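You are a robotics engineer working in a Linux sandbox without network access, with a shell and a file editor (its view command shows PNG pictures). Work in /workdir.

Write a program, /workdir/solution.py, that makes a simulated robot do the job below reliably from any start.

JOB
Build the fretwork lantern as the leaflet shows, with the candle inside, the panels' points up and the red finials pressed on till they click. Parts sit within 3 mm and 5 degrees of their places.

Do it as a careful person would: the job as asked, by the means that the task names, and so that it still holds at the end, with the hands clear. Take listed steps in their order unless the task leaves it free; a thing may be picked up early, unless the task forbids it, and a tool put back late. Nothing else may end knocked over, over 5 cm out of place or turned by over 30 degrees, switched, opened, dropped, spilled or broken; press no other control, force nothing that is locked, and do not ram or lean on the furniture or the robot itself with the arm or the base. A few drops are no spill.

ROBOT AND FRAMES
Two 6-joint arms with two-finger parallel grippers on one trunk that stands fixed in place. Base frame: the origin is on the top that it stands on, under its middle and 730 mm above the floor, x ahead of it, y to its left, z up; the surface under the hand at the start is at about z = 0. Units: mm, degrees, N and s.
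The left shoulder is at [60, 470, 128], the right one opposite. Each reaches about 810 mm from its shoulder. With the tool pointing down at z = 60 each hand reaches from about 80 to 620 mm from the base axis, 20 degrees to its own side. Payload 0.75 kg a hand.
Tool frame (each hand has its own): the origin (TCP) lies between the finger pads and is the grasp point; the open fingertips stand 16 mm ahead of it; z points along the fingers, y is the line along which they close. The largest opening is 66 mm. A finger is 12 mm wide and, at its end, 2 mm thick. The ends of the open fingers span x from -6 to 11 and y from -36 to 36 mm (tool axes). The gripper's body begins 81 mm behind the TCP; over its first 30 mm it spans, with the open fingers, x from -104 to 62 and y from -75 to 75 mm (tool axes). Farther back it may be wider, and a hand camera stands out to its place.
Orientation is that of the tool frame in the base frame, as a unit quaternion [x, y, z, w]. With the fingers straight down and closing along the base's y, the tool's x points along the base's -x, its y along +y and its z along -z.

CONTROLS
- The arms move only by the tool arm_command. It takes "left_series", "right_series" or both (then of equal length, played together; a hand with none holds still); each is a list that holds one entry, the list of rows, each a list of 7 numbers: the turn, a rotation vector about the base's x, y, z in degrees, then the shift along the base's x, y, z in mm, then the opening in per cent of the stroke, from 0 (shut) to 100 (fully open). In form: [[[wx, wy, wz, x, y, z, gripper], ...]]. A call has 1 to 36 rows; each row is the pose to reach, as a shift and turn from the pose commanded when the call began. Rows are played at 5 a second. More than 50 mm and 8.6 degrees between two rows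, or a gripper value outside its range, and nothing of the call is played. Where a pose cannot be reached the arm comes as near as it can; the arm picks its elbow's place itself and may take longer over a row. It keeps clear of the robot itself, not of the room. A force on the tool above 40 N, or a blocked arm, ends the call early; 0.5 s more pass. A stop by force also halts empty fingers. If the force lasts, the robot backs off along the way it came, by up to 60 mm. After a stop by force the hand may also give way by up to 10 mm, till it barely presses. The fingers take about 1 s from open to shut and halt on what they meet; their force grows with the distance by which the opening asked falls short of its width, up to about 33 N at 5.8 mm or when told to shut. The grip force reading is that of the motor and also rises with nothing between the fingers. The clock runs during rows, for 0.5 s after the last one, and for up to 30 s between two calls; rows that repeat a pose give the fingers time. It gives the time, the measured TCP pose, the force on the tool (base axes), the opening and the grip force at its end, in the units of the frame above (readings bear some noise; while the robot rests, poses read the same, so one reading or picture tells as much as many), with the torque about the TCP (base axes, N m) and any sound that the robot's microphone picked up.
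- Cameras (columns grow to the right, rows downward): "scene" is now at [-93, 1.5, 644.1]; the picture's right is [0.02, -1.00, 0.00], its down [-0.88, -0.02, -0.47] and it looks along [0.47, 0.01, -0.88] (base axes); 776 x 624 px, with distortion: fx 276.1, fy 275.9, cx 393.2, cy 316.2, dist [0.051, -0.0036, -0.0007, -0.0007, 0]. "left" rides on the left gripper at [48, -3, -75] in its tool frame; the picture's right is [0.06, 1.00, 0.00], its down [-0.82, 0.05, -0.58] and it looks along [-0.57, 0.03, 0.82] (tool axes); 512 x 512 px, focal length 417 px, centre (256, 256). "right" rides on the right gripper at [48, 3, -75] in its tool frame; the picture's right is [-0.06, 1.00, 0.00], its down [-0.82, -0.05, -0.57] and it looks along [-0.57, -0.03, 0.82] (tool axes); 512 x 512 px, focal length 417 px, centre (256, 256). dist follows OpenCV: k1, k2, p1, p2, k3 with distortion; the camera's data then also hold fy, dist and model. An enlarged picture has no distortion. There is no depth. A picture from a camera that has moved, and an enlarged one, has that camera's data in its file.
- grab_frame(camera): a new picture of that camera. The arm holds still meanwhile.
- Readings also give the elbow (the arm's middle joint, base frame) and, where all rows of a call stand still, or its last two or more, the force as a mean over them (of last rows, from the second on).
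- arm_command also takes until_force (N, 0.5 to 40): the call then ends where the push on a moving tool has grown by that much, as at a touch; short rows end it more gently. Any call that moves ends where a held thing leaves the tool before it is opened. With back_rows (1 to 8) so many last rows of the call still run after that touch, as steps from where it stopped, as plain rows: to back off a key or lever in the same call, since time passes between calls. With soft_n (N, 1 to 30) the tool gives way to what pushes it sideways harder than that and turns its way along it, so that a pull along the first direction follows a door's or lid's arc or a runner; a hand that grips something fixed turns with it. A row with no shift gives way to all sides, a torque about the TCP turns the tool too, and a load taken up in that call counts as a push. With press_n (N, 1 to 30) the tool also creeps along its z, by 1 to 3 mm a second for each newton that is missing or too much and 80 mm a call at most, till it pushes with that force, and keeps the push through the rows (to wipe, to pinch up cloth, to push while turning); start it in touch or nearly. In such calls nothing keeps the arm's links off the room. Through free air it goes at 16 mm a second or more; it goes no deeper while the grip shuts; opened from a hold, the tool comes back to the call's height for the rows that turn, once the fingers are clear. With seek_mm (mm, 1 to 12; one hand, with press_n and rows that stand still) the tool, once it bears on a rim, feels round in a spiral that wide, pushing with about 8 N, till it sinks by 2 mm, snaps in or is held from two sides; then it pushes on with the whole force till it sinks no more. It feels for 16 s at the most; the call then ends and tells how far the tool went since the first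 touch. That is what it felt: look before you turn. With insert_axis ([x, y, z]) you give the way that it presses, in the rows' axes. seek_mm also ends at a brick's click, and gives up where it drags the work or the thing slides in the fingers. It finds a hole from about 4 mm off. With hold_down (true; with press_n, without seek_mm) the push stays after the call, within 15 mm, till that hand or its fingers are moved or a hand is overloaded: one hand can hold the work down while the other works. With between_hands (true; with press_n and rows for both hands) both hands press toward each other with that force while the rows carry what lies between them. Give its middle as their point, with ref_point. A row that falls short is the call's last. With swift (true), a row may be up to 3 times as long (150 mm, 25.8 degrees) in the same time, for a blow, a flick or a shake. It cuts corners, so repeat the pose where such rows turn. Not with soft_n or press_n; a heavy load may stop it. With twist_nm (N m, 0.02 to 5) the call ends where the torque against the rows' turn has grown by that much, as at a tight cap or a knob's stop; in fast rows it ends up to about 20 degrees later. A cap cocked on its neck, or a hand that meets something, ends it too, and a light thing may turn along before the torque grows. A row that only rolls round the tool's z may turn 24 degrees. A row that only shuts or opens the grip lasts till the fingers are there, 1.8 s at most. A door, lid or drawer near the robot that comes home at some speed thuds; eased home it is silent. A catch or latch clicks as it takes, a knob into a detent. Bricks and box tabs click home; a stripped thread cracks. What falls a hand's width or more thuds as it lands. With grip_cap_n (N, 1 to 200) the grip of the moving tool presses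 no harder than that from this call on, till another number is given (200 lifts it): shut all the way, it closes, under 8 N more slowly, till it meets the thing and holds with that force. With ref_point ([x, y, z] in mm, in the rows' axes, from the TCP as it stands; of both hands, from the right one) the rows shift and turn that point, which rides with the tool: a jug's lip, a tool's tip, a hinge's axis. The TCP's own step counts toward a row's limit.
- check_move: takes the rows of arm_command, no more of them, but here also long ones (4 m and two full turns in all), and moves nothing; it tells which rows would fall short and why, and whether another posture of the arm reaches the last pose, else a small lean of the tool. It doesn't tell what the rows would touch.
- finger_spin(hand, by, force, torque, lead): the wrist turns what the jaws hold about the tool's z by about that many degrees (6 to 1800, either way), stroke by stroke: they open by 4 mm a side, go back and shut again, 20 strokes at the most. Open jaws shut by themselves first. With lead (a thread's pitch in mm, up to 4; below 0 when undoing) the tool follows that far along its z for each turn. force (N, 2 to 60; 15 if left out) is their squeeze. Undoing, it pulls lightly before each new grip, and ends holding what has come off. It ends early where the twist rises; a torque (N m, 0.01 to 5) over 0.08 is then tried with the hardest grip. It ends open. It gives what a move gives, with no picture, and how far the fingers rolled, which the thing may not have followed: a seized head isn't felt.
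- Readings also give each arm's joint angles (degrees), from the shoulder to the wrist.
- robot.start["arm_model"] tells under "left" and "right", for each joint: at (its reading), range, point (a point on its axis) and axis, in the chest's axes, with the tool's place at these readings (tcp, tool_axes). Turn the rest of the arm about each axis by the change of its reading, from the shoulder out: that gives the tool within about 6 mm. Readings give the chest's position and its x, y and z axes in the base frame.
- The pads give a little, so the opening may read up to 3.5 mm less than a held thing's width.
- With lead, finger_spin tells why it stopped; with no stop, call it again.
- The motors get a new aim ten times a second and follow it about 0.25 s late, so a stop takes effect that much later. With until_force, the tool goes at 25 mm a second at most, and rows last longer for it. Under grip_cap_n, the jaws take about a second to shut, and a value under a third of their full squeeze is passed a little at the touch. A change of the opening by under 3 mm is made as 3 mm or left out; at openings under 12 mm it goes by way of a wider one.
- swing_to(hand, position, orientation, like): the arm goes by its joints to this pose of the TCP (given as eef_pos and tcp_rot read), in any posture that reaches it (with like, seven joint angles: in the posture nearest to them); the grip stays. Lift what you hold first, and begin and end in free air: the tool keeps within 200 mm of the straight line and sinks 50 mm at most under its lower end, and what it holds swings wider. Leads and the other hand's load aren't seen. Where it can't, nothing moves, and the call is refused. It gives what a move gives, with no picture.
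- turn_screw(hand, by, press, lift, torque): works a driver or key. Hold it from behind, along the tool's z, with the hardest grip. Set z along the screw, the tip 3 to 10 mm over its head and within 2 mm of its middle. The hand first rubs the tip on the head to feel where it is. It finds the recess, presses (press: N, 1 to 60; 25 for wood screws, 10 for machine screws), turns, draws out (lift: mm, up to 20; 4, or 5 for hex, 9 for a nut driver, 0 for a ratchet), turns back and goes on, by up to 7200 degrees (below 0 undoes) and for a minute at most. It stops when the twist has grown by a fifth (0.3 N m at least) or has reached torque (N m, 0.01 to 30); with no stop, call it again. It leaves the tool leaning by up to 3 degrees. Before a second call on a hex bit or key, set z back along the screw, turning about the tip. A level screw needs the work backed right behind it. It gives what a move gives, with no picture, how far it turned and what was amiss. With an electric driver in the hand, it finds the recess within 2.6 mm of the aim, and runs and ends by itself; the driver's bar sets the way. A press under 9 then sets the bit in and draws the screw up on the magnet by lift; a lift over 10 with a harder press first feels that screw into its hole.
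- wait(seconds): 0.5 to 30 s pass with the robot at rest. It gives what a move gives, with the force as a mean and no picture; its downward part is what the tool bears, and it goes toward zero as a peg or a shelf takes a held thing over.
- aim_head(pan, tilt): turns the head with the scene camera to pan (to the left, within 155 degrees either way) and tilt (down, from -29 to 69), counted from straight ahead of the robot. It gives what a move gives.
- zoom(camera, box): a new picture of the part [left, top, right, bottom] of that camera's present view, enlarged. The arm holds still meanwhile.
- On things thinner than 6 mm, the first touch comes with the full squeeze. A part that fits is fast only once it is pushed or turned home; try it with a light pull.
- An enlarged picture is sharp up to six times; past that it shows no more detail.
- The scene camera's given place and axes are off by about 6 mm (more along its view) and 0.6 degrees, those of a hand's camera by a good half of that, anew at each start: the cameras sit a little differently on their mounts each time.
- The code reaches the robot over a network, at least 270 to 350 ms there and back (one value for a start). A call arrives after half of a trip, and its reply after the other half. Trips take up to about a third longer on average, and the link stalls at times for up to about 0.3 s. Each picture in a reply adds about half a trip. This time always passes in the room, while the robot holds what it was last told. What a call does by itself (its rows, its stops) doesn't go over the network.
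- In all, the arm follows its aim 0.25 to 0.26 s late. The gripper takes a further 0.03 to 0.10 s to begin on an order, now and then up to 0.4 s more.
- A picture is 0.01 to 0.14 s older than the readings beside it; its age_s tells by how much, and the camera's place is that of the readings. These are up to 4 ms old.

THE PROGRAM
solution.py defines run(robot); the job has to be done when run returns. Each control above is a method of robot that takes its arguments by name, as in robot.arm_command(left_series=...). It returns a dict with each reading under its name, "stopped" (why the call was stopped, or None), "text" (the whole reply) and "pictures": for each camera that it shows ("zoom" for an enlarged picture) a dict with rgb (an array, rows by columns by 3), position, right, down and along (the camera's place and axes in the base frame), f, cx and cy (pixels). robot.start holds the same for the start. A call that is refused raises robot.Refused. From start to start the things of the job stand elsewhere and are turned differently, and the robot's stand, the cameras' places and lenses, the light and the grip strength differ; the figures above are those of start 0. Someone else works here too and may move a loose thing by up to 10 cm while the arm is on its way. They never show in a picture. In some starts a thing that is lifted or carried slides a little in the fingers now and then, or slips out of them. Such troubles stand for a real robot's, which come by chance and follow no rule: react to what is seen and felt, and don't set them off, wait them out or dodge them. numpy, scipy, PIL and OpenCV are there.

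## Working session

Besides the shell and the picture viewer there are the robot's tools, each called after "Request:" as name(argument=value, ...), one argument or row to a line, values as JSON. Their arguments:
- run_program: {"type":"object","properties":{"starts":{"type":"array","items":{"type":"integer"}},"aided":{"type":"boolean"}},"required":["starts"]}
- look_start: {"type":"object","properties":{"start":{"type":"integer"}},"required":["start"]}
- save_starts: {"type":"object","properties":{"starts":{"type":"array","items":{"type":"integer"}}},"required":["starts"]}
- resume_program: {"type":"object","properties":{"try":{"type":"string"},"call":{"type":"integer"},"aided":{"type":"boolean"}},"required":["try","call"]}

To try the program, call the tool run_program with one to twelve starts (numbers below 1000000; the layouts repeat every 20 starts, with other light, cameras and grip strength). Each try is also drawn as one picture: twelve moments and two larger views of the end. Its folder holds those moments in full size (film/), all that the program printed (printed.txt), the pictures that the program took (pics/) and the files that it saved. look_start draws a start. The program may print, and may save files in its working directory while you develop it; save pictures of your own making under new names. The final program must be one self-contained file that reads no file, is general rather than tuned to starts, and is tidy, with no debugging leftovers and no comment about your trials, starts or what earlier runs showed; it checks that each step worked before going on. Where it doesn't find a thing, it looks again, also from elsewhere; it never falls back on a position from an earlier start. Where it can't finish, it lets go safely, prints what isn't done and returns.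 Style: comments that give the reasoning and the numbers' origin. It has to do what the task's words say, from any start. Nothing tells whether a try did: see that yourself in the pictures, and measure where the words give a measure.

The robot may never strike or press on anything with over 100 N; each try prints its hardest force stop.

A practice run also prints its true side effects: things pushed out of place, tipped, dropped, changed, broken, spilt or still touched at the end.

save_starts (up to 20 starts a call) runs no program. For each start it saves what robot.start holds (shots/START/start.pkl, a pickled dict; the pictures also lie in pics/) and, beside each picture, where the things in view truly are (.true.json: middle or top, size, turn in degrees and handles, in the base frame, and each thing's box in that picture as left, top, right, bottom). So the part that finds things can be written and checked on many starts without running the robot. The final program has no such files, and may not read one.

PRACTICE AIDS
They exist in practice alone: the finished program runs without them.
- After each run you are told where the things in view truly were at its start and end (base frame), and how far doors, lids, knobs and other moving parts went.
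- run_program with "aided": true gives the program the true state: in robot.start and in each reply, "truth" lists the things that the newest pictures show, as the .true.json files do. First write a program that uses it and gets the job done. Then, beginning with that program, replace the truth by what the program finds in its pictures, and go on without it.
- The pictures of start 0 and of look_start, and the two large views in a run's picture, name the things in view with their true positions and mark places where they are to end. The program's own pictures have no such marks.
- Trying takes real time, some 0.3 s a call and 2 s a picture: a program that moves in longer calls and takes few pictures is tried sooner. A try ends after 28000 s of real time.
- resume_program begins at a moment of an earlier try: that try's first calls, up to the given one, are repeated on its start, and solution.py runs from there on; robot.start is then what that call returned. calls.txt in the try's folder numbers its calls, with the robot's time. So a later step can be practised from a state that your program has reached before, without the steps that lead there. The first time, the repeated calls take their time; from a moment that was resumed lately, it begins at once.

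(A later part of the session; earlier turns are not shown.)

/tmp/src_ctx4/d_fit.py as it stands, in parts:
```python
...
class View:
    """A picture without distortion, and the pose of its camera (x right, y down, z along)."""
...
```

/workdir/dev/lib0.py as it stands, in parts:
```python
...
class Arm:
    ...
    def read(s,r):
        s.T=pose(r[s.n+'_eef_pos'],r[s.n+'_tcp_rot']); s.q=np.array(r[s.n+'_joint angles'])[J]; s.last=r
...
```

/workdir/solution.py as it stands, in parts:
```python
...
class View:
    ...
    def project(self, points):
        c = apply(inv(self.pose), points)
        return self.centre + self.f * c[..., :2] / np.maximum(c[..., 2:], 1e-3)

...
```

View /workdir/runs/030_start13/film.png

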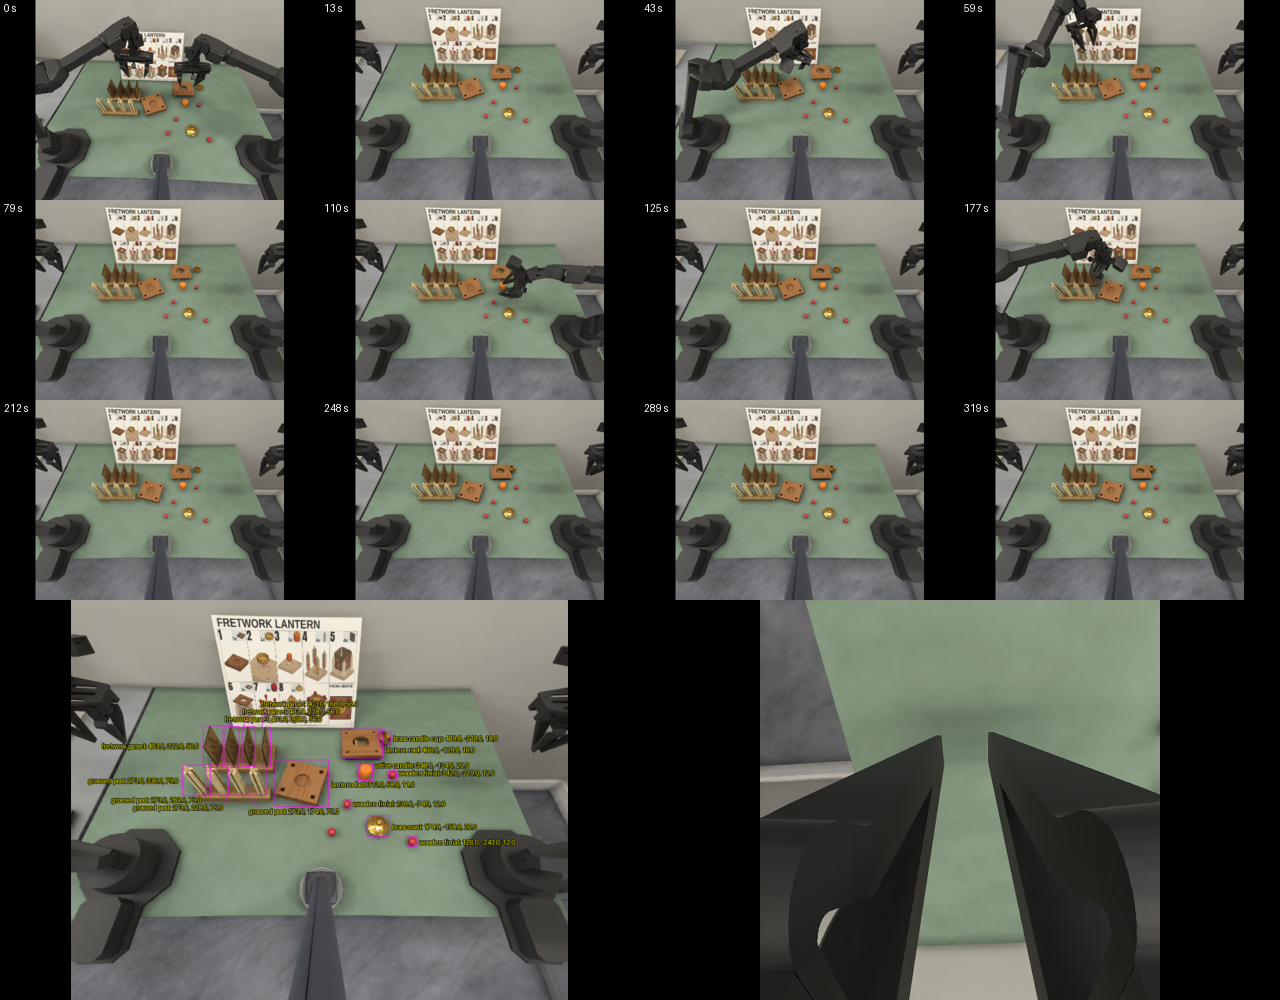

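```bash
cd /workdir; ls runs/030_start13/ runs/030_start13/pics | tail -22; dev/lg 030 8 440 470 all | head -30;  dev/lg 030 8 530 580 all; ls runs/030_start8/*.pkl; sed -n 1,255p src/e_arm.py
```

```text
167_zoom.json
167_zoom.png
168_zoom.json
168_zoom.png
169_zoom.json
169_zoom.png
170_zoom.json
170_zoom.png
173_scene.json
173_scene.png
174_zoom.json
174_zoom.png
175_zoom.json
175_zoom.png
176_zoom.json
176_zoom.png
177_zoom.json
177_zoom.png
178_zoom.json
178_zoom.png
179_zoom.json
179_zoom.png
442 1016 seen 0.93 [-2.5 3.05 1.55 0.71 -0.85 0. ]
444 1021 settle [0.73 -1.28 -0.83] [-0.25 -0.06 0.22] [-0.13 0.06 0.03 -0.2 0.17 -0.18]
445 1023 settle [0.32 1.76 0.51] [0.45 -0.18 -0.44] [0.12 -0.06 0.07 0.1 -0.63 0.32]
449 1028 SLID 0.93 [1.05 -2.71 2.04 -0.22 1.22 -0.01]
449 1028 hold [1.85 0.67 -3.12 -0.69 -0.57 0.69] 21.6
450 1032 ! arm_command stopped in row 8 (right hand): the held thing left the tool; the commanded pose is now the measured one ['stopped in row 8 (right hand): the held thing left the tool; the comman
450 1032 TROUBLE the right arm was stopped: stopped in row 8 (right hand): the held thing left the tool; the commanded pose is now the measured one
466 1052 gone finial [150.6, -54.0, 0.0, 0.0, 0.0, 120.7] 0.1 100
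466 1052 found finial 0 [159.7, -78.3, -3.2, -0.2, -0.5, -0.0]
466 1052 finial direct right 3.7 lean 20 [159.7, -78.3, -3.2, -0.6, -0.1, 120.0] [217.2, 103.5, 137.0, 0.0, 0.0, 90.5]
468 1065 seen 0.93 [-3.15 1.92 1.51 -0.42 0.64 -0. ]
470 1071 settle [0.78 0.74 -0.37] [0.1 0.1 -0.13] [-0.13 0.17 -0.13 0.23 -0.04 -0.18]
530 1201 press left 9 [0.9 1.82 -2.31] [0.44 -0.3 -0.18] [1.0, 0.6, 11.5]
531 1203 ! arm_command None ['heard: snap']
531 1203 press left 12 [0.5 1.35 -2.7 ] [0.28 -0.26 0.04] [-0.7, -1.5, 14.7]
533 1208 checkpoint install15
533 1208 cowl direct right 0.3 lean 10 [533.2, -345.6, -1.1, -0.1, 0.1, 15.0] [250.1, 47.6, 130.0, 0.0, 0.0, 75.5]
536 1218 seen 0.92 [-2.24 0.84 -0.05 0.1 0.26 -0. ]
538 1224 settle [1.91 0.97 0.75] [0.1 -0.21 -0.17] [0.05 0.16 -0.41 0.01 0.01 0.22]
539 1225 settle [0.23 -0.85 -1.06] [-0.02 0.11 -0.13] [-0.11 0.16 -0.05 0.01 0.01 0.02]
543 1231 hold [-1.19 0.54 -2.37 0.08 -0.41 -0.05] 13.5
544 1235 ! arm_command stopped in row 13 (right hand): the held thing left the tool; the commanded pose is now the measured one ['heard: thud', 'stopped in row 13 (right hand): the held thing left the
544 1235 TROUBLE the right arm was stopped: stopped in row 13 (right hand): the held thing left the tool; the commanded pose is now the measured one
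560 1254 gone cowl [394.8, -95.6, 0.0, 0.0, 0.0, 51.2] 0.23493975903614459 166
577 1316 TROUBLE no cowl is to be seen
runs/030_start8/cp_find_foot0.pkl
runs/030_start8/cp_find_kit0.pkl
runs/030_start8/cp_install1.pkl
runs/030_start8/cp_install10.pkl
runs/030_start8/cp_install11.pkl
runs/030_start8/cp_install12.pkl
runs/030_start8/cp_install13.pkl
runs/030_start8/cp_install14.pkl
runs/030_start8/cp_install15.pkl
runs/030_start8/cp_install2.pkl
runs/030_start8/cp_install3.pkl
runs/030_start8/cp_install4.pkl
runs/030_start8/cp_install5.pkl
runs/030_start8/cp_install6.pkl
runs/030_start8/cp_install7.pkl
runs/030_start8/cp_install8.pkl
runs/030_start8/cp_install9.pkl
runs/030_start8/cp_place_foot0.pkl
runs/030_start8/ov13.pkl
runs/030_start8/ov466.pkl
runs/030_start8/ov51.pkl
runs/030_start8/ov560.pkl
runs/030_start8/ov587.pkl
runs/030_start8/ov614.pkl
runs/030_start8/ov642.pkl
runs/030_start8/ov671.pkl
runs/030_start8/ov698.pkl


# ----------------------------------------------------------------------------
# An arm. Its joints read up to five degrees off and stick within a dead band, so every move
# is worked out in joint angles, corrected for both, and only then turned into rows.
# ----------------------------------------------------------------------------
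class Trouble(Exception):
    """A step that didn't work out, in words."""


def wedge(*levels):
    """A finger's piece through (z, x from, x to, y from, y to), y counted outwards from the fingertip's face."""
    return Solid([(x, y, z) for z, x0, x1, y0, y1 in levels for x in (x0, x1) for y in (y0, y1)])


# The hand in its tool frame, measured in pictures from the other hand's camera.
FINGER = [wedge((16.3, -2, 9.3, -0.3, 2.6), (-37, -23, 19.5, 2.5, 27)),
          wedge((-37, -23, 19.5, 2.5, 27), (-52, -29, 29, 3.5, 29), (-80, -20, 20, 4.5, 29))]
HAND_BODY = [box((-37, 31), (-76, 76), (-116, -78)),        # the rail
             box((20, 62), (-9, 9), (-96, -72)),            # the camera
             box((-120, -36), (-24, 24), (-144, -92)),      # a bracket on the other side
             box((-39, 30), (-36, 36), (-228, -116))]       # the wrist
PAD = np.array([3.5, 0.0, 12.0])        # where the fingers press on what they hold
TIP = np.array([3.5, 0.0, 16.3])        # the middle of the shut fingers' end


def fingers(tool, opening):
    return [(piece, tool @ np.diag([1.0, side, 1, 1]) @ frame([0, opening / 2, 0]))
            for side in (1, -1) for piece in FINGER]


class Arm:
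    # Link lengths and the upper arm's crank (mm, degrees), fitted to the readings.
    UPPER, CRANK, FORE, HAND = 305.85, 11.21, 300.0, 199.7
    # Joint ranges with a margin. The waist is refused beyond -55 and 76 degrees ("would meet the
    # robot's body"), and the wrist is kept bent, away from the posture where two of its axes line up.
    LOW = np.array([-50.0, -95.0, 24.0, -150.0, 12.0, -170.0])
    HIGH = np.array([75.0, 68.0, 165.0, 150.0, 123.0, 170.0])
    STIFFNESS = np.array([1.0, 3.3, 2.3, 0.3, 0.65, 0.2])       # N m a degree, from the readings under load
    STROKE = 66.0

    def __init__(self, robot, name):
        self.robot, self.name = robot, name
        self.side = 1 if name == "right" else -1
        self.shoulder = np.array([60.0, -470.0 * self.side, 128.1])
        self.errors = np.zeros(15)      # of the joints' zeros, the camera's mount and the base's place
        self._read(robot.start)
        self.mount = inv(self.forward(self.q)) @ View(robot.start["pictures"][name]).pose
        self.aim = self.q.copy()        # the joint angles last commanded
        self.aim_known = False
        self.asked = self.STROKE        # the opening last commanded
        self.snapped = False            # whether a snap has been heard
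        self.load, self.hold = None, None       # the thing in the fingers, and its pose in the tool frame
        # A joint comes to rest at its aim, plus its droop, less its dead band in the way that it went.
        # Both are learnt on the move, from these typical values on.
        self.droop = np.array([0.0, 0.7, 0.6, 0.0, 0.0, 0.0])
        self.band = np.array([0.33, 0.62, 0.5, 0.16, 0.13, 0.33])
        self.doubt = np.array([np.diag([b, 0.25 * b]) ** 2 for b in self.band])

    # -- kinematics --
    def links(self, q):
        """The elbow, the wrist and the tool's pose for true joint angles."""
        R = rot_z(self.side * q[0])
        elbow = self.shoulder + R @ rot_y(q[1] + self.CRANK)[:, 2] * self.UPPER
        R = R @ rot_y(q[1] + q[2])
        wrist = elbow + R[:, 2] * self.FORE
        R = R @ rot_z(self.side * q[3]) @ rot_y(q[4]) @ rot_z(self.side * q[5])
        return elbow, wrist, frame(wrist + R[:, 2] * self.HAND, R)

    def forward(self, q):
        return self.links(q)[2]

    def backward(self, T):
        """The true joint angles for a tool pose, or for many; not numbers where the arm is too short."""
        x, y, z = np.moveaxis(T[..., :3, 3] - self.HAND * T[..., :3, 2] - self.shoulder, -1, 0)
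        bearing, slope, far = np.arctan2(y, x), np.arctan2(np.hypot(x, y), z), np.sqrt(x * x + y * y + z * z)
        with np.errstate(invalid="ignore"):
            upper = slope - np.arccos((self.UPPER ** 2 + far ** 2 - self.FORE ** 2) / (2 * self.UPPER * far))
            fore = slope + np.arccos((self.FORE ** 2 + far ** 2 - self.UPPER ** 2) / (2 * self.FORE * far))
        x, y, z = np.moveaxis(T[..., :3, :3], (-2, -1), (0, 1))         # the tool's axes, turned into the forearm's
        x, y = np.cos(bearing) * x + np.sin(bearing) * y, np.cos(bearing) * y - np.sin(bearing) * x
        x, z = np.cos(fore) * x - np.sin(fore) * z, np.sin(fore) * x + np.cos(fore) * z
        q = [self.side * bearing, upper, fore - upper, self.side * np.arctan2(y[2], x[2]),
             np.arccos(np.clip(z[2], -1, 1)), self.side * np.arctan2(z[1], -z[0])]
        return np.degrees(np.stack(q, axis=-1)) + (0, -self.CRANK, self.CRANK, 0, 0, 0)

    def tool_at(self, q):
        """The tool's true pose at these readings."""
        return shifted(self.forward(q + self.errors[:6]), self.errors[12:])

    def camera_at(self, q, errors=None):
        errors = self.errors if errors is None else errors
        return shifted(self.forward(q + errors[:6]), errors[12:]) @ nudged(self.mount, errors[6:12])

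    def readings(self, T):
        """The readings at which the tool truly is at T."""
        return self.backward(shifted(T, -self.errors[12:])) - self.errors[:6]

    def allows(self, q, margin):
        return ((q > self.LOW + margin) & (q < self.HIGH - margin)).all(axis=-1)

    def joints_for(self, T, margin=0.0):
        q = self.readings(T)
        return q if self.allows(q, margin) else None

    @property
    def tool(self):
        return self.tool_at(self.q)

    @property
    def carried(self):
        """The pose of the thing in the fingers."""
        return self.tool @ self.hold

    def solids(self):
        """The hand and the forearm, as something for the other arm to keep clear of."""
        elbow, wrist, _ = self.links(self.q + self.errors[:6])
        forearm = Solid([end + corner for end in (elbow, wrist) for corner in itertools.product((-40, 40), repeat=3)])
        return [(forearm, frame())] + [(piece, self.tool) for piece in HAND_BODY] + fingers(self.tool, self.opening)

    def viewpoints(self, points, near, far, rng):
        """Random postures from which the camera has one of the points in its picture, above the fingers."""
        poses = []
        for point in rng.choice(points, 1200):
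            R = pointing(rng.uniform(-180, 180), rng.uniform(-25, 45), rng.uniform(-25, 25))
            sight = unit([rng.uniform(-0.15, 0.15), -0.3, 1.0]) * rng.uniform(near, far)
            poses.append(frame(point - R @ apply(self.mount, sight), R))
        q = self.readings(np.array(poses))
        return q[self.allows(q, 3.0)]

    # -- readings --
    def _read(self, reply):
        """The joints' readings are rounded to 0.1 degrees, which is a millimetre at the tool,
        so the three large joints are taken from the tool's position."""
        self.reply = reply
        q = np.delete(np.array(reply[self.name + "_joint angles"], float), 2)
        here = self.forward(q)[:3, 3]
        J = np.array([self.forward(q + 0.1 * step)[:3, 3] - here for step in np.eye(6)[:3]]).T / 0.1
        q[:3] += np.linalg.solve(J.T @ J + np.eye(3), J.T @ (reply[self.name + "_eef_pos"] - here))
        self.q = q
        self.opening = reply[self.name + "_opening"]

    def look(self):
        view = View(self.robot.grab_frame(camera=self.name)["pictures"][self.name])
        view.q = self.q = self.backward(view.pose @ inv(self.mount))
        view.pose = self.camera_at(view.q)
        view.tool = self.tool_at(view.q)
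        view.screens = fingers(view.tool, self.opening)
        return view

    # -- moves --
    def play(self, aims):
        """Commands these joint angles, one row each."""
        for first in range(0, len(aims), 36):
            part, start = np.array(aims[first:first + 36]), self.forward(self.aim)
            share = min(100 * self.asked / self.STROKE, 100.0)
            rows = [np.r_[np.roll(difference(self.forward(a), start), 3), share].tolist() for a in part]
            try:
                self._read(self.robot.arm_command(**{self.name + "_series": [rows]}))
            except self.robot.Refused as refusal:
                self.lose_aim()
                raise Trouble(f"the {self.name} arm refused a move: {refusal}") from None
            self.aim = part[-1].copy()
            self.snapped |= "heard:" in self.reply["text"] and "snap" in self.reply["text"]
            if self.reply["stopped"] or "out of reach" in self.reply["text"]:
                self.lose_aim()
                raise Trouble(f"the {self.name} arm was stopped: {self.reply['stopped'] or 'out of reach'}")

    def lose_aim(self):
        """After a stop, the command lies somewhere near the arm."""
        self.aim, self.aim_known = self.q - self.droop, False

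    def fix_aim(self):
        """Rows count from a command that can't be read; swing_to, in free air, sets it to a known pose."""
        if not self.aim_known:
            aim = np.clip(self.q - self.droop, self.LOW, self.HIGH)
            T = self.forward(aim)
            try:
                self._read(self.robot.swing_to(hand=self.name, position=T[:3, 3].tolist(),
                                               orientation=Rotation.from_matrix(T[:3, :3]).as_quat().tolist(),
                                               like=np.insert(aim, 2, 0).tolist()))
                self.aim, self.aim_known = aim, not self.reply["stopped"]
            except self.robot.Refused:
                pass

    def follow(self, path, free=True):
        """Takes the joints through the readings in path, each aim a dead band ahead of its joint.
        After some rows of rest the aims drop back to the middle of the bands, where the joints don't creep.
        A free move touches nothing, so its end tells of droop and bands."""
        before, path = self.q, np.array(path)
        busy = np.abs(path - before).max(axis=0) > 0.1 * self.band
        way, aims = np.zeros(6), []
        for q, step in zip(path, np.diff(np.vstack([before, path]), axis=0)):
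            way = np.where(busy & (np.abs(step) > 1e-4), np.sign(step), way)
            aims.append(q - self.droop + way * self.band)
        self.play(aims + aims[-1:] * 3 + [path[-1] - self.droop])
        if free:
            travel = min(np.abs(path[-1] - before).max() / 20, 1.0)
            for j in np.flatnonzero(way):       # a Kalman step for each joint that was sent somewhere
                P = self.doubt[j] + np.diag([0.03 + 0.6 * travel, 0.01 + 0.06 * travel]) ** 2 * self.band[j] ** 2
                H = np.array([1.0, -way[j]])
                gain = P @ H / (H @ P @ H + 0.03 ** 2 + (0.12 * self.band[j]) ** 2)
                change = gain * (self.q[j] - path[-1, j])
                self.droop[j] += change[0]
                self.band[j] = np.clip(self.band[j] + change[1], 0.06, 1.2)
                self.doubt[j] = P - np.outer(gain, H @ P)

    def between(self, a, b, pace):
        """Joint angles from a to b, easing in and out, with at most pace mm a row."""
        poses = [self.forward(a + (b - a) * t) for t in np.linspace(0, 1, 9)]
        steps = np.array([difference(B, A) for A, B in zip(poses, poses[1:])])
        need = 8 * max(np.linalg.norm(steps[:, :3], axis=1).max() / pace,
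                       np.linalg.norm(steps[:, 3:], axis=1).max() / 6.5)
        speed = np.r_[0.4, np.ones(max(int(np.ceil(need - 1)), 0)), 0.45, 0.15]
        return a + (b - a) * (np.cumsum(speed) / speed.sum())[:, None]

    def slide(self, T, pace, free=True):
        """Moves the tool along the straight line to T, at pace mm a row."""
        start = self.tool
        d = difference(T, start)
        n = int(max(1, np.ceil(norm(d[:3]) / pace), np.ceil(norm(d[3:]) / 5)))
        path = self.readings(np.array([nudged(start, d * k / n) for k in range(1, n + 1)]))
        if not self.allows(path, -1.5).all():
            raise Trouble(f"the {self.name} arm can't reach that far")
        self.follow(path, free)

    def settle(self, T, point, within, tries):
        """Brings the tool to T in small steps, till the given point of it (tool frame) is that near."""
        for _ in range(tries):
            log('      settle', apply(self.tool, point) - apply(T, point), difference(self.tool, T)[3:], self.q - self.readings(T))  # dev
            if norm(apply(self.tool, point) - apply(T, point)) < within and norm(difference(self.tool, T)[3:]) < 0.6:
                return
            self.slide(T, pace=5.0)

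    def bear(self, q, point, force):
        """Presses straight down with a point of the tool that touches something at the readings q.
        Each joint is aimed beyond by what it gives under that force; a plain aim below would make the tool skid."""
        heights = [apply(self.forward(q + 0.01 * step), point)[2] for step in np.vstack([np.zeros(6), np.eye(6)])]
        levers = np.degrees((np.array(heights[1:]) - heights[0]) / 0.01) / 1000       # m
        self.follow(np.linspace(self.aim + self.droop, q - force * levers / self.STIFFNESS, 5)[1:], free=False)

    def draw_back(self, far):
        """Draws the tool back along its fingers, or as nearly so as the joints allow."""
        T = self.tool
        for way in (-T[:3, 2], unit(UP - T[:3, 2]), UP):
            if self.joints_for(shifted(T, far * way)) is not None:
                return self.slide(shifted(T, far * way), pace=8, free=False)

    def relax(self):
        """Takes the command back to where the arm is, so that it no longer presses."""
        self.play([self.q - self.droop] * 2)

    def grip(self, opening):
        self.asked = opening
        self.relax()
```

```bash
cd /workdir; cat dev/t_ov.py; cat > dev/crop.py <<'E'
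import sys,pickle,cv2,numpy as np
sys.path.insert(0,'/workdir')
import solution as S
import __main__
for k in dir(S):
    if not k.startswith('__'): setattr(__main__,k,getattr(S,k))
out=[]
a=sys.argv[1:]
for f,x,y in zip(a[0::3],a[1::3],a[2::3]):
    o=pickle.load(open(f,'rb'))
    v=o if hasattr(o,'project') else o[0]
    c=v.project(np.array([float(x),float(y),15.])).astype(int)
    im=v.rgb if hasattr(v,'rgb') else v.image
    im=np.asarray(im); r=110
    im=cv2.copyMakeBorder(im,r,r,r,r,0)[c[1]:c[1]+2*r,c[0]:c[0]+2*r]
    out.append(cv2.resize(im,(550,550),interpolation=cv2.INTER_CUBIC))
cv2.imwrite('/tmp/crop.png',np.hstack(out)[...,::-1])
E
cat src/g_survey.py; sed -n 1,94p src/c_parts.py
```

```text
exec(open('/workdir/dev/load.py').read())
import glob
def log(*a): pass
def brief(T): return ''
class T0(Table):
    def __init__(s): s.arms=[]; s.things=[]; s.racks=[]; s.leaflet=[]; s.foot=None
for f in sys.argv[1:]:
    d=pickle.load(open(f,'rb')); d['rgb']=cv2.imdecode(d['rgb'],1); v=View(d)
    t=T0(); t.leaflet=find_leaflet(v); t0=time.time(); t.search(v,False)
    print(f[5:],'%.0fs'%(time.time()-t0),{k.name:t.lacking(k) for k in KIT if t.lacking(k)},*['(%.0f %.0f %.0f)'%(*p.pose[:2,3],wrap(yaw_of(p.pose),180)) for p in sorted(t.loose(PANEL),key=lambda p:p.pose[1,3])],flush=True)


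# ----------------------------------------------------------------------------
# Finding things anywhere on the table: colour proposes, and the fit of the edges decides.
# ----------------------------------------------------------------------------
TABLE_X, TABLE_Y = (-170.0, 620.0), (-500.0, 500.0)     # all that either arm can reach, and a little more


def table_grid(step):
    x, y = np.meshgrid(np.arange(*TABLE_X, step), np.arange(*TABLE_Y, step), indexing="ij")
    return np.stack([x, y, np.zeros_like(x)], axis=-1)


def table_colour(view):
    """The table is the greenest large thing in any picture of it."""
    pixels = view.smooth[::6, ::6].reshape(-1, 3)
    green = pixels[:, 1] / (pixels[:, 0] + pixels[:, 2] + 30)
    return np.median(pixels[green >= np.percentile(green, 70)], axis=0)


def overview(robot):
    """One sharp picture of the whole table, pieced together from enlargements of the head's view."""
    whole = robot.grab_frame(camera="scene")["pictures"]["scene"]
    plain = View(whole)
    corners = np.array(list(itertools.product(TABLE_X, TABLE_Y, (0, 60))))
    uv = np.clip(plain.project(corners), 0, plain.size)
    low, high = uv.min(axis=0), uv.max(axis=0)
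    scale = 1050 / plain.f                              # about 1.5 pixels a millimetre
    size = np.round((high - low) * scale).astype(int)
    centre = (plain.centre + 0.5 - low) * scale
    canvas = np.zeros((size[1], size[0], 3), np.uint8)
    # The boxes are given in the distorted picture, where the table looks up to 6 % larger.
    low, high = (np.clip(plain.centre + (k - plain.centre) * 1.06, 0, plain.size) for k in (low, high))
    cell, tint = (high - low) / (3, 2), None
    for i, j in ((1, 0), (1, 1), (0, 0), (0, 1), (2, 0), (2, 1))[::-1]:
        crop = np.clip([low + cell * (i - 0.04, j - 0.04), low + cell * (i + 1.04, j + 1.04)], 0, plain.size)
        tile = View(robot.zoom(camera="scene", box=crop.ravel().tolist())["pictures"]["zoom"])
        tint = table_colour(tile) if tint is None else tint
        even = np.clip(tile.rgb * (tint / table_colour(tile)), 0, 255).astype(np.uint8)     # each has its own exposure
        k = 1050 / tile.f
        cv2.warpAffine(even, np.c_[k * np.eye(2), centre - 0.5 - k * tile.centre], tuple(size), canvas,
                       cv2.INTER_CUBIC, cv2.BORDER_TRANSPARENT)
    return View({**whole, "rgb": canvas, "f": 1050.0, "cx": centre[0], "cy": centre[1]})


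def sample(image, uv):
    """The image's values at these pixels; zero outside it."""
    u, v = np.round(uv[..., 0]).astype(int), np.round(uv[..., 1]).astype(int)
    inside = (u >= 0) & (u < image.shape[1]) & (v >= 0) & (v < image.shape[0])
    return image[v * inside, u * inside] * inside


class Search:
    """Looks for parts in one picture."""

    def __init__(self, view, solids):
        self.view, self.solids = view, []
        red, green, blue = cv2.split(np.log((view.smooth + 8) / (table_colour(view) + 8)).astype(np.float32))
        self.tone = np.dstack([red - green, blue - green, red])
        self.open = np.ones(view.rgb.shape[:2], np.uint8)       # where nothing known is seen
        self.explain(solids)

    def explain(self, solids):
        self.solids += solids
        for solid, T in solids:
            corners = apply(T, solid.corners)
            if (apply(inv(self.view.pose), corners)[:, 2] > 5).all():
                cv2.fillConvexPoly(self.open, cv2.convexHull(np.round(self.view.project(corners)).astype(np.int32)), 0)

    def likeness(self, kind):
        spread = np.float32([0.08, 0.1, 0.45]) + np.float32([0.12, 0.12, 0]) * np.abs(kind.tone)
        return np.exp(-0.5 * (((self.tone - kind.tone) / spread) ** 2).sum(axis=2))

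    def proposals(self, kind, rest, likeness):
        """Poses of a part, resting as rest, at which the points of its core show its colour."""
        core = apply(rest.pose, kind.core)
        middle = core.mean(axis=0) * (1, 1, 0)
        grid = table_grid(4.0).reshape(-1, 3)
        near = cv2.dilate((likeness > 0.4).astype(np.uint8), np.ones((7, 7)))
        grid = grid[np.mean([sample(near, self.view.project(grid + p - middle)) for p in core], axis=0) > 0.15]
        if not len(grid):
            return
        marks = np.array([sample(likeness, self.view.project(grid[:, None] + (core - middle) @ rot_z(yaw).T)).mean(1)
                          for yaw in rest.yaws])
        for _ in range(kind.count * (2 + len(rest.yaws))):
            k, i = np.unravel_index(marks.argmax(), marks.shape)
            if marks[k, i] < 0.3:
                return
            yield frame(grid[i], rot_z(rest.yaws[k])) @ shifted(rest.pose, -middle)
            marks[k, lengths(grid - grid[i]) < 18] = 0

    def refine(self, kind, rest, guess):
        rack = [(rest.rack, guess)] if rest.rack else []
        return fit_pose([self.view], kind.shape, guess, rest.sigma, self.solids + rack, tries=500)

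    def is_free(self, kind, T):
        core = apply(T, kind.core)
        return all((solid.distance(apply(inv(P), core)) < 0).mean() < 0.15 for solid, P in self.solids)

    def along_rack(self, racked, count):
        """Up to count more panels in the slots, about 52 mm apart, beside those at the poses racked.
        A panel that the camera sees edge-on shows too little colour to be proposed."""
        rest, found = PANEL.rests[0], []
        while len(found) < count:
            known = racked + [pose for pose, _ in found]
            slots = [upright(T) @ frame([0, step, rest.pose[2, 3] - T[2, 3]]) for T in known for step in (-52, 52)]
            fits = [self.refine(PANEL, rest, T) for T in slots if all(apart(T, other) > 25 for other in known)]
            fit = max(fits, key=lambda fit: fit.merit, default=None)
            if fit is None or fit.support < 0.75:
                break
            found.append((fit.pose, rest))
            self.explain(PANEL.shape.placed(fit.pose))
        return found

    def find(self, kind, count, rests, racked=()):
        """The pose and the rest of up to count parts of this kind. Each one found hides what is behind it."""
        likeness, found = self.likeness(kind), []
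        for least in (0.85, 0.7):
            if kind is PANEL:
                found += self.along_rack([*racked, *(pose for pose, rest in found if rest.rack)], count - len(found))
            if len(found) == count:
                break
            unexplained = np.where(self.open, likeness, np.float32(0.25))
            fits = [(self.refine(kind, rest, guess), rest)
                    for rest in rests for guess in self.proposals(kind, rest, unexplained)]
            for fit, rest in sorted(fits, key=lambda pair: -pair[0].merit):
                uv = self.view.project(apply(fit.pose, kind.core))
                shown = sample(self.open, uv) > 0
                if (len(found) < count and fit.support > least and shown.mean() > 0.35
                        and sample(likeness, uv[shown]).mean() > 0.3 and self.is_free(kind, fit.pose)):
                    found.append((fit.pose, rest))
                    self.explain(kind.shape.placed(fit.pose))
        return found


def find_leaflet(view):
    """The leaflet is the one large white thing on the table: a card 430 wide that leans back from its lower edge."""
    white = ((view.smooth / table_colour(view)).min(axis=2) > 1.22).astype(np.uint8)
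    white = cv2.morphologyEx(white, cv2.MORPH_OPEN, np.ones((4, 4)))
    _, labels, stats, middles = cv2.connectedComponentsWithStats(cv2.morphologyEx(white, cv2.MORPH_CLOSE, np.ones((25, 25))))
    on_table = np.abs(view.on_level(middles[1:], 0.0)[:, 1]) < TABLE_Y[1]
    if not on_table.any() or stats[1:, cv2.CC_STAT_AREA][on_table].max() < 8000:
        return []
    chosen = 1 + np.argmax(stats[1:, cv2.CC_STAT_AREA] * on_table)
    hull = view.on_level(cv2.convexHull(cv2.findNonZero((labels == chosen).astype(np.uint8)))[:, 0], 0.0)
    hull = cv2.approxPolyDP(hull[:, None, :2].astype(np.float32), 6.0, True)[:, 0]
    a, b = min(((a, b) for a, b in zip(hull, np.roll(hull, 1, axis=0)) if norm(a - b) > 0.4 * lengths(hull - a).max()),
               key=lambda side: norm(side[0] + side[1]))
    along = unit(a - b) * np.sign(a[1] - b[1])
    T = frame([*a, 0], rot_z(np.degrees(np.arctan2(-along[0], along[1]))))
    reach = (hull[hull[:, 0] < max(a[0], b[0]) + 40] - a) @ along
    return [(Solid([(x, y, z) for x, z in ((-8, 0), (110, 285), (280, 0)) for y in (reach.min() - 8, reach.max() + 8)]), T)]


# ----------------------------------------------------------------------------
# The kit's parts, measured in close-up pictures. Each part's origin is the middle of the
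# face that it stands on; a post's is the middle of its shoulder, above the tenon.
# ----------------------------------------------------------------------------
PITCH = 46.0            # from the lantern's axis to a post's, along each side
FOOT_TOP = 22.0
RECESS_RADIUS, RECESS_DEPTH = 23.45, 4.8
TENON, POST_BODY, PIN = 16.0, 105.0, 21.0
PANEL_HALF, PANEL_HEIGHT = 40.5, 104.0
ROOF_THICK, ROOF_HOLE = 10.0, 26.4
FINIAL_HEIGHT = 24.0
CORNERS = square(PITCH)


def make_foot():
    s = Shape()
    s.outline(square(63.55), FOOT_TOP - 0.45, step=6, weight=0.5)
    s.outline(square(63.7), 0.45, step=8, weight=0.3)
    for corner in CORNERS:
        s.outline(square(6.05, corner)[::-1], FOOT_TOP, step=2, kind=Shape.RIM)
    s.circle(RECESS_RADIUS, FOOT_TOP, step=4, weight=0.7)
    s.add_solid(box((-63.5, 63.5), (-63.5, 63.5), (0.5, FOOT_TOP - 0.5)))
    return s


def make_post():
    """The grooves, 5 mm wide and deep, are in the faces towards -x and -y."""
    s = Shape()
    h, w, floor = 9.88, 2.5, -5.0       # the rounded corners show 0.1 mm inside the 20 mm square
    section = [(h, h), (-h, h), (-h, w), (floor, w), (floor, -w), (-h, -w), (-h, -h),
               (-w, -h), (-w, floor), (w, floor), (w, -h), (h, -h)]
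    for z in (0.2, POST_BODY - 0.2):
        s.outline(section, z, step=1.5)
    for x, y in section:
        if max(abs(x), abs(y)) == h:
            s.line((x, y, 0), (x, y, POST_BODY), step=5)
    s.outline(square(6), -TENON, step=2)
    for x, y in square(6):
        s.line((x, y, -TENON), (x, y, 0))
    s.lathe([(3.5, POST_BODY - 1), (3.5, POST_BODY + PIN - 2), (2.0, POST_BODY + PIN)], creases=[2], step=1.5)
    for x, y in (((floor, h), (floor, h)), ((-h, h), (w, h)), ((w, h), (-h, h)), ((-h, -w), (-h, -w))):
        s.add_solid(box(x, y, (0.2, POST_BODY - 0.2)))
    s.add_solid(box((-6, 6), (-6, 6), (-TENON, 0.2)))
    return s


def make_panel():
    s = Shape()
    rim = [(PANEL_HALF * i, 2 * j) for i, j in square(1)]
    for z in (0, PANEL_HEIGHT):
        for a, b in zip(rim, rim[1:] + rim[:1]):        # seen from above, only the short edges tell where it ends
            s.line((*a, z), (*b, z), step=3 if a[1] == b[1] else 0.5)
    for x, y in rim:
        s.line((x, y, 0), (x, y, PANEL_HEIGHT), step=4)
    s.add_solid(box((-PANEL_HALF, PANEL_HALF), (-2, 2), (0, PANEL_HEIGHT)))
    return s


def make_roof():
    s = Shape()
    s.outline(square(61.65), ROOF_THICK - 0.45, step=6, weight=0.5)
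    s.outline(square(61.65), 0.45, step=8, weight=0.3)
    for corner in CORNERS:
        s.circle(4.05, ROOF_THICK, corner, step=1.5, kind=Shape.RIM)
    s.circle(ROOF_HOLE, ROOF_THICK, step=4)
    s.add_solid(box((-61.6, 61.6), (-61.6, 61.6), (0.5, ROOF_THICK - 0.5)))
    return s


def make_cup():
    s = Shape()
    s.lathe([(22.0, 0), (22.85, 1), (22.85, 14)], creases=[2])
    s.circle(20.8, 14, step=2)
    return s


def make_candle():
    s = Shape()
    s.lathe([(17.4, 0), (18.85, 2), (18.85, 34.2), (16.5, 38)], creases=[3])
    return s


def make_finial():
    s = Shape()
    s.lathe([(8.85, 0), (11, 5.1), (11, 16), (9.4, 20.6), (5.5, FINIAL_HEIGHT)], step=1.0)
    return s


def make_cowl():
    s = Shape()
    s.lathe([(24.7, 0), (25.8, 2), (25.8, 7)], step=3)
    s.lathe([(30.95, 7), (30.95, 9), (24.3, 15.7), (16.9, 19.3), (7.5, 22)], creases=[1], step=3)
```

```bash
cd /workdir; cat > dev/crop.py <<'E'
exec(open('/workdir/dev/load.py').read())
out=[]
a=sys.argv[1:]
for f,x,y in zip(a[0::3],a[1::3],a[2::3]):
    d=pickle.load(open(f,'rb')); d['rgb']=cv2.imdecode(d['rgb'],1); v=View(d)
    c=v.project(np.array([float(x),float(y),15.])).astype(int)
    im=v.rgb; r=110
    im=cv2.copyMakeBorder(im,r,r,r,r,0)[c[1]:c[1]+2*r,c[0]:c[0]+2*r]
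    out.append(cv2.resize(im,(500,500),interpolation=cv2.INTER_CUBIC))
cv2.imwrite('/tmp/crop.png',np.hstack(out)[...,::-1])
E
ls runs/030_start13/ov*; python3 dev/crop.py runs/030_start8/ov560.pkl 394 -96 runs/030_start13/ov107.pkl 489 -200; cat dev/common.py
```

```text
runs/030_start13/ov107.pkl
runs/030_start13/ov116.pkl
runs/030_start13/ov125.pkl
runs/030_start13/ov13.pkl
runs/030_start13/ov134.pkl
runs/030_start13/ov143.pkl
runs/030_start13/ov152.pkl
runs/030_start13/ov55.pkl
# ---- development helpers ----
import pickle,time,sys,os
np.set_printoptions(precision=2,suppress=True,linewidth=200)
class Counted:
    def __init__(s,robot,n=0): s.__dict__.update(r=robot,n=n,start=robot.start,Refused=robot.Refused,clock=0.)
    def __getattr__(s,k):
        def call(**a):
            s.n+=1; r=getattr(s.r,k)(**a); s.clock=r.get('clock',s.clock)
            odd=[l for l in r['text'].split('\n') if not l.startswith(('left_','right_','chest','head','clock','left joints allow','right joints allow','stops so far'))] if k not in('zoom','grab_frame') else []
            if odd or r['stopped']: log('   !',k,r['stopped'],odd)
            s.last=r
            return r
        return call
ROBOT=[None]
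def log(*a):
    with open('log.txt','a') as f: print('%d %.0f'%(ROBOT[0].n,ROBOT[0].clock),*a,file=f)
class Pk(pickle.Pickler):
    def persistent_id(s,o):
        if isinstance(o,Counted): return 'robot'
        if isinstance(o,Kind): return o.name
        if isinstance(o,Rest): return [(k.name,i) for k in KIT for i,r in enumerate(k.rests) if r is o][0]
        if isinstance(o,type) and o.__name__ in globals() and globals()[o.__name__] is o: return '#'+o.__name__
class Un(pickle.Unpickler):
    def persistent_load(s,i):
        K={k.name:k for k in KIT}
        return ROBOT[0] if i=='robot' else K[i[0]].rests[i[1]] if isinstance(i,tuple) else globals()[i[1:]] if i[0]=='#' else K[i]
def checkpoint(job,name):
    with open('cp_%s.pkl'%name,'wb') as f: Pk(f).dump((ROBOT[0].n,job))
    log('checkpoint',name)
def begin(robot,cls):
    ROBOT[0]=Counted(robot)
    if robot.start['clock']>0:
        n,job=Un(open(open('/workdir/dev/resume.txt').read().strip(),'rb')).load(); ROBOT[0].n=n
        return job
    return cls(ROBOT[0])
def brief(T): return np.r_[T[:3,3],to_rotvec(T[:3,:3])].round(1).tolist()
_overview=overview
def overview(robot):
    v=_overview(robot); pickle.dump(dict(rgb=cv2.imencode('.png',v.rgb)[1],position=v.pose[:3,3],right=v.pose[:3,0],down=v.pose[:3,1],along=v.pose[:3,2],f=v.f,cx=v.centre[0]+.5,cy=v.centre[1]+.5),open('ov%d.pkl'%ROBOT[0].n,'wb')); return v
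_fit_pose=fit_pose
FITS=[]
_vi=View.__init__
def _v(self,p):
    _vi(self,p); self.n=ROBOT[0].n
View.__init__=_v
DRAW=[True]
def fit_pose(views,shape,guess,sigma,others=(),tries=1500):
    f=_fit_pose(views,shape,guess,sigma,others,tries)
    if views[0].rgb.shape[1]<1000:
        name=next((k.name for k in KIT if k.shape is shape),'lantern'); each=[]
        for v in views:
            m=Matches(v,shape,f.pose,others,np.eye(6)*1e-3)
            if not m.count: each.append('-'); continue
            hit=((np.abs(m.offset)<2*np.hypot(.55,.1*m.scale)[:,None])&(m.strength>.25)).any(axis=1)
            each.append('%d:%d/%d'%(v.n,hit.sum(),m.count))
            if not DRAW[0] or (name=='lantern' and np.ndim(sigma)==1 and sigma[2]<.1): continue
            if not hasattr(v,'drawn'): v.drawn=cv2.resize(v.rgb,None,fx=1.5,fy=1.5,interpolation=cv2.INTER_CUBIC)
            for u,h in zip(m.uv,hit): cv2.circle(v.drawn,tuple(int(x) for x in np.round(((u+.5)*1.5-.5)*16)),16,(0,255,255) if h else (255,0,255),-1,cv2.LINE_AA,4)
            os.makedirs('fit',exist_ok=True); cv2.imwrite('fit/%04d.jpg'%v.n,v.drawn[...,::-1])
        with open('fits.txt','a') as o: print(views[0].n,name,'%.2f'%f.support,*each,'moved',difference(f.pose,guess),'sd',f.sigma,file=o)
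    return f
_play=Arm.play
def _p(self,aims):
    try: _play(self,aims)
    finally:
        with open('plays.txt','a') as f: print(ROBOT[0].n,self.side,*self.aim.round(3),*self.q.round(3),*self.reply[self.name+'_wrist_force'],*self.reply[self.name+'_torque'],file=f)
Arm.play=_p
```

View /tmp/crop.png

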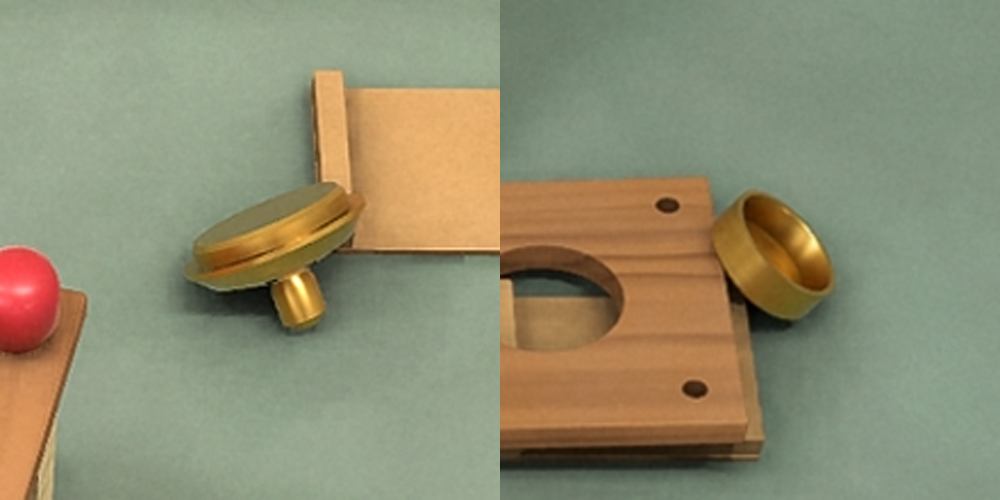

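```bash
cd /workdir; for f in runs/02[0-9]*/log.txt runs/030*/log.txt; do awk -v f=$(basename $(dirname $f)) '/direct|RELAY|ASIDE/{k=$3} /SLID|held thing left/ && !/TROUBLE/{s=$0; gsub(/ +/," ",s); print f,k,substr(s,1,95)}' $f; done | sed 's/\[ /[/'
```

```text
027_start1 panel 341 729 SLID [-2.37 -1.28 -0.31 0.05 -1.65 0.16]
027_start1 roof 431 937 SLID [0.38 -0.68 2.04 0.89 -0.46 -1.16]
027_start1 finial 517 1112 SLID [-1.17 -0.77 2.17 0.09 -0.36 -0.03]
027_start1 finial 543 1167 SLID [1.23 -0.54 -3.06 -1.01 0.49 -0.18]
027_start3 post 202 472 SLID [-2.07 1.2 0.62 -0.42 -0.43 -0.09]
027_start3 finial 388 898 SLID [1.99 0.79 -1.6 -0.71 0.95 -0.13]
027_start3 finial 397 917 SLID [0.2 -0.09 -1.28 1.11 -2.1 0.2 ]
027_start3 finial 451 1040 SLID [1.14 0.55 -2.11 -0.37 0.78 -0.21]
027_start3 finial 479 1111 SLID [0.79 0.13 -2.37 0.92 0.4 -1.15]
027_start4 finial 462 1012 SLID [1.22 -0.12 -2.35 -0.51 -0.01 0.18]
028_start10 foot 65 219 ! arm_command stopped in row 11 (right hand): the held thing left the tool; the commande
028_start10 post 192 479 SLID [2.09 -0.95 -0.3 0.68 1.51 -0.37]
028_start10 panel 268 634 SLID [0.32 3.77 0.27 -1.42 0.24 -0.29]
028_start10 panel 271 641 SLID [1.17 -2.77 1.55 1.48 1.78 0.25]
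028_start10 panel 325 762 SLID [3.88 0.12 6.14 -0.07 4.73 0.04]
028_start10 panel 332 776 SLID [3.34 0.1 2.19 -0.03 2.55 -0.09]
028_start10 panel 347 813 SLID [-0.44 3.3 1.66 -1.17 0.35 -0.36]
028_start10 panel 350 821 SLID [-4.2 -2.26 -0.52 1.28 -2.34 0.17]
028_start10 finial 535 1243 SLID [-0.66 -1.16 -0.43 3.88 -3.13 2.18]
028_start12 panel 344 724 SLID [-2.87 -1.07 -0.49 0.33 -1.96 0.51]
028_start12 panel 373 795 SLID [-5.41 -2.61 0.57 0.76 -2.94 0.73]
028_start12 panel 425 901 SLID [-8.3 0.07 -1.07 -0.08 -3.48 0.36]
028_start12 finial 522 1118 SLID [0.25 0.08 -1.16 -0.09 -3.68 0.06]
028_start12 finial 575 1225 SLID [0. -0.09 0.18 0.39 -2.83 -0.23]
028_start13 cup 95 245 SLID [0.4 0.08 1.74 -0.18 -2.08 0.03]
028_start13 post 135 322 SLID [-3.49 1.71 7.81 -0.67 -0.86 0.33]
028_start13 post 154 360 SLID [-2.44 -0.58 0.34 0.77 -0.01 0.14]
028_start13 post 198 449 SLID [-2. 1.3 10.1 -0.52 -0.27 -0.23]
028_start13 post 201 456 SLID [3.32 -0.9 9.79 0.55 1.14 -0.48]
028_start13 panel 229 511 SLID [3.94 0.52 2.31 -0.36 3.4 -0.06]
028_start13 panel 251 563 SLID [-2.05 5.23 5.94 -2.81 0.81 -0.11]
028_start13 panel 255 574 SLID [8.22 -4.6 1.01 2.53 3.31 -0.33]
028_start13 panel 281 634 SLID [-4.2 3.98 0.61 -1.93 -2.01 -0.42]
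028_start13 panel 292 657 SLID [-3.09 0.05 -1.45 -0. -2.07 -0.04]
028_start13 panel 305 680 SLID [-3.1 -0.18 -1.73 0. -2.96 0.06]
028_start13 panel 366 788 SLID [-2.05 -3.33 2.81 1.8 -1.48 0.8 ]
028_start13 roof 415 901 SLID [1.42 0.38 1.86 0.08 -0.79 1.96]
028_start13 finial 447 971 SLID [-1.77 -0.48 0.62 1.86 -3.38 0.03]
028_start13 finial 466 1007 SLID [1.84 0.47 -6.13 -1.85 2.98 -0.04]
028_start13 finial 571 1208 SLID [-0.38 0. -8.5 -0.34 2.53 0.05]
028_start5 cup 139 366 SLID [-0.15 -0.01 -0.37 0.46 -2.65 0.02]
028_start5 panel 360 812 SLID [1.65 0.17 2.98 0.3 0.07 -0.17]
028_start5 panel 364 825 SLID [2.56 0.3 1.99 -0.24 1.5 0.03]
028_start5 panel 385 865 SLID [-1.41 0.02 2.4 0.08 -0.18 0.03]
028_start5 finial 496 1114 SLID [0.52 0.04 0.23 -0.33 3.94 -0.01]
028_start6 post 224 519 SLID [0.51 -1.35 9.34 0.81 -0.04 -0.2 ]
028_start6 post 230 530 SLID [2.07 -0.4 2.18 0.23 1.36 -0.98]
028_start6 post 237 542 SLID [2.46 -0.51 -0.15 0.3 1.54 -0.35]
028_start6 panel 336 747 SLID [-1.95 -0.94 -0.69 0.5 -1.14 -0.06]
028_start6 panel 366 815 SLID [-2.72 0.24 0.32 -0.12 -1.62 0.07]
028_start6 finial 552 1224 SLID [1.01 0.12 -2.03 -1.77 1.46 -0.3 ]
028_start6 finial 586 1294 SLID [2.75 -0.52 -3.37 1.93 1.96 0.24]
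028_start7 panel 323 723 SLID [-4.88 0.37 0.88 -0.21 -2.53 0.11]
028_start7 panel 349 783 SLID [-5.5 0.6 1.79 -0.32 -2.74 0.19]
028_start7 finial 496 1110 SLID [1.21 -0.17 -5.22 -0.36 -4.81 -0.27]
028_start7 finial 502 1121 SLID [0.82 -0.56 -1.6 4.94 -2. 4.51]
028_start7 finial 509 1134 SLID [-0.6 0.41 1.02 -4.14 1.45 -3.8 ]
028_start8 foot 76 211 ! arm_command stopped in row 12 (right hand): the held thing left the tool; the commande
028_start8 cup 130 334 SLID [-3.56 -0.05 4.09 0.34 -2.87 0.19]
028_start8 candle 153 379 SLID [0.04 -0.09 3.09 0.19 0.02 0. ]
028_start8 candle 174 419 SLID [-1.1 -0.07 -2.7 0.14 -2.56 0. ]
028_start8 panel 369 826 SLID [-5.16 0.06 0.98 0.32 -2.83 0.11]
028_start8 roof 456 1024 SLID [-0.06 0.13 5.67 -0.6 -0.42 -0.51]
028_start8 finial 518 1158 SLID [0.13 -1.28 -1.69 3.83 -2.27 2.24]
028_start9 panel 358 772 SLID [-0.02 2.63 -1.6 -1.53 -0.16 -0.49]
028_start9 finial 466 1022 SLID [-0.22 -0.23 -1.89 1.88 -6.4 -0.01]
028_start9 finial 499 1092 SLID [-0.43 0.06 -1.08 -0.54 -4.92 -0.01]
028_start9 finial 515 1128 SLID [-1.95 1.38 1.99 -0.34 -0.27 0.06]
028_start9 finial 542 1185 SLID [0.12 -0.09 -1.87 0.59 -3.98 0.07]
029_start6 finial 552 1223 SLID [0.81 0.16 -1.7 -1.83 1.45 -0.32]
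030_start11 candle 124 319 SLID 0.94 [-0.63 2.39 -0.76 0.23 0.46 0. ]
030_start13 cup 94 236 ! arm_command stopped in row 8 (right hand): the held thing left the tool; the commanded
030_start14 panel 341 742 SLID 0.92 [-1.27 0.26 -3.14 0.1 0.37 0.05]
030_start14 panel 344 749 SLID 0.93 [1.33 5.49 -3.26 1.84 -0.38 -0.12]
030_start14 panel 469 966 SLID 0.79 [-8.94 0.52 2.26 0.02 4.39 -0.26]
030_start14 panel 473 978 SLID 0.67 [-9.34 2.65 -3.02 -1.37 -5.47 0.5 ]
030_start14 panel 481 995 SLID 0.88 [-3.32 0.96 1.93 -1.33 -4.55 0.14]
030_start14 finial 565 1182 SLID 0.88 [-0.92 -1.22 2.37 0.34 -0.79 0.03]
030_start17 panel 432 916 SLID 0.79 [2.72 -0.7 -1.19 -0.08 -0.5 -0.01]
030_start17 panel 440 932 SLID 0.91 [-0.1 -0.1 -4.33 0.02 -0.23 -0.12]
030_start17 finial 522 1122 SLID 0.87 [3.71 -2.84 2.13 -1.26 -0.08 -0.02]
030_start17 finial 556 1216 SLID 0.82 [0.36 -2.56 -0. -0.46 1.45 -0.03]
030_start17 finial 559 1224 SLID 0.74 [-0.24 -2.58 1.24 10.51 -1.24 -0.51]
030_start17 finial 565 1236 SLID 0.73 [-0.12 2.34 -2.38 -10.28 -1.3 -0.34]
030_start18 panel 314 653 SLID 0.97 [0.82 -1.09 -7.93 -0.21 6.23 -0.23]
030_start2 panel 347 743 SLID 0.95 [-0.85 -0.81 -2.9 2.33 0.36 -0.12]
030_start6 panel 339 742 SLID 0.74 [-0.22 -0.75 -2.54 -0.09 9.25 0.17]
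030_start6 panel 342 748 SLID 0.9 [0.88 0.04 -4.29 0.89 3.56 0.6 ]
030_start7 panel 307 658 SLID 0.99 [2.32 -0.47 -1.61 0.41 -1.32 0.47]
030_start8 panel 270 619 SLID 0.98 [1.57 0.86 -2.68 -1.03 -3.09 0.09]
030_start8 finial 410 938 SLID 0.94 [0.1 -2.57 2.79 0.51 1.1 0.01]
030_start8 finial 449 1028 SLID 0.93 [1.05 -2.71 2.04 -0.22 1.22 -0.01]
030_start8 finial 450 1032 ! arm_command stopped in row 8 (right hand): the held thing left the tool; the command
030_start8 finial 475 1078 SLID 0.99 [0.51 -1.92 1.77 0.36 0.12 0.01]
030_start8 cowl 544 1235 ! arm_command stopped in row 13 (right hand): the held thing left the tool; the comman
```

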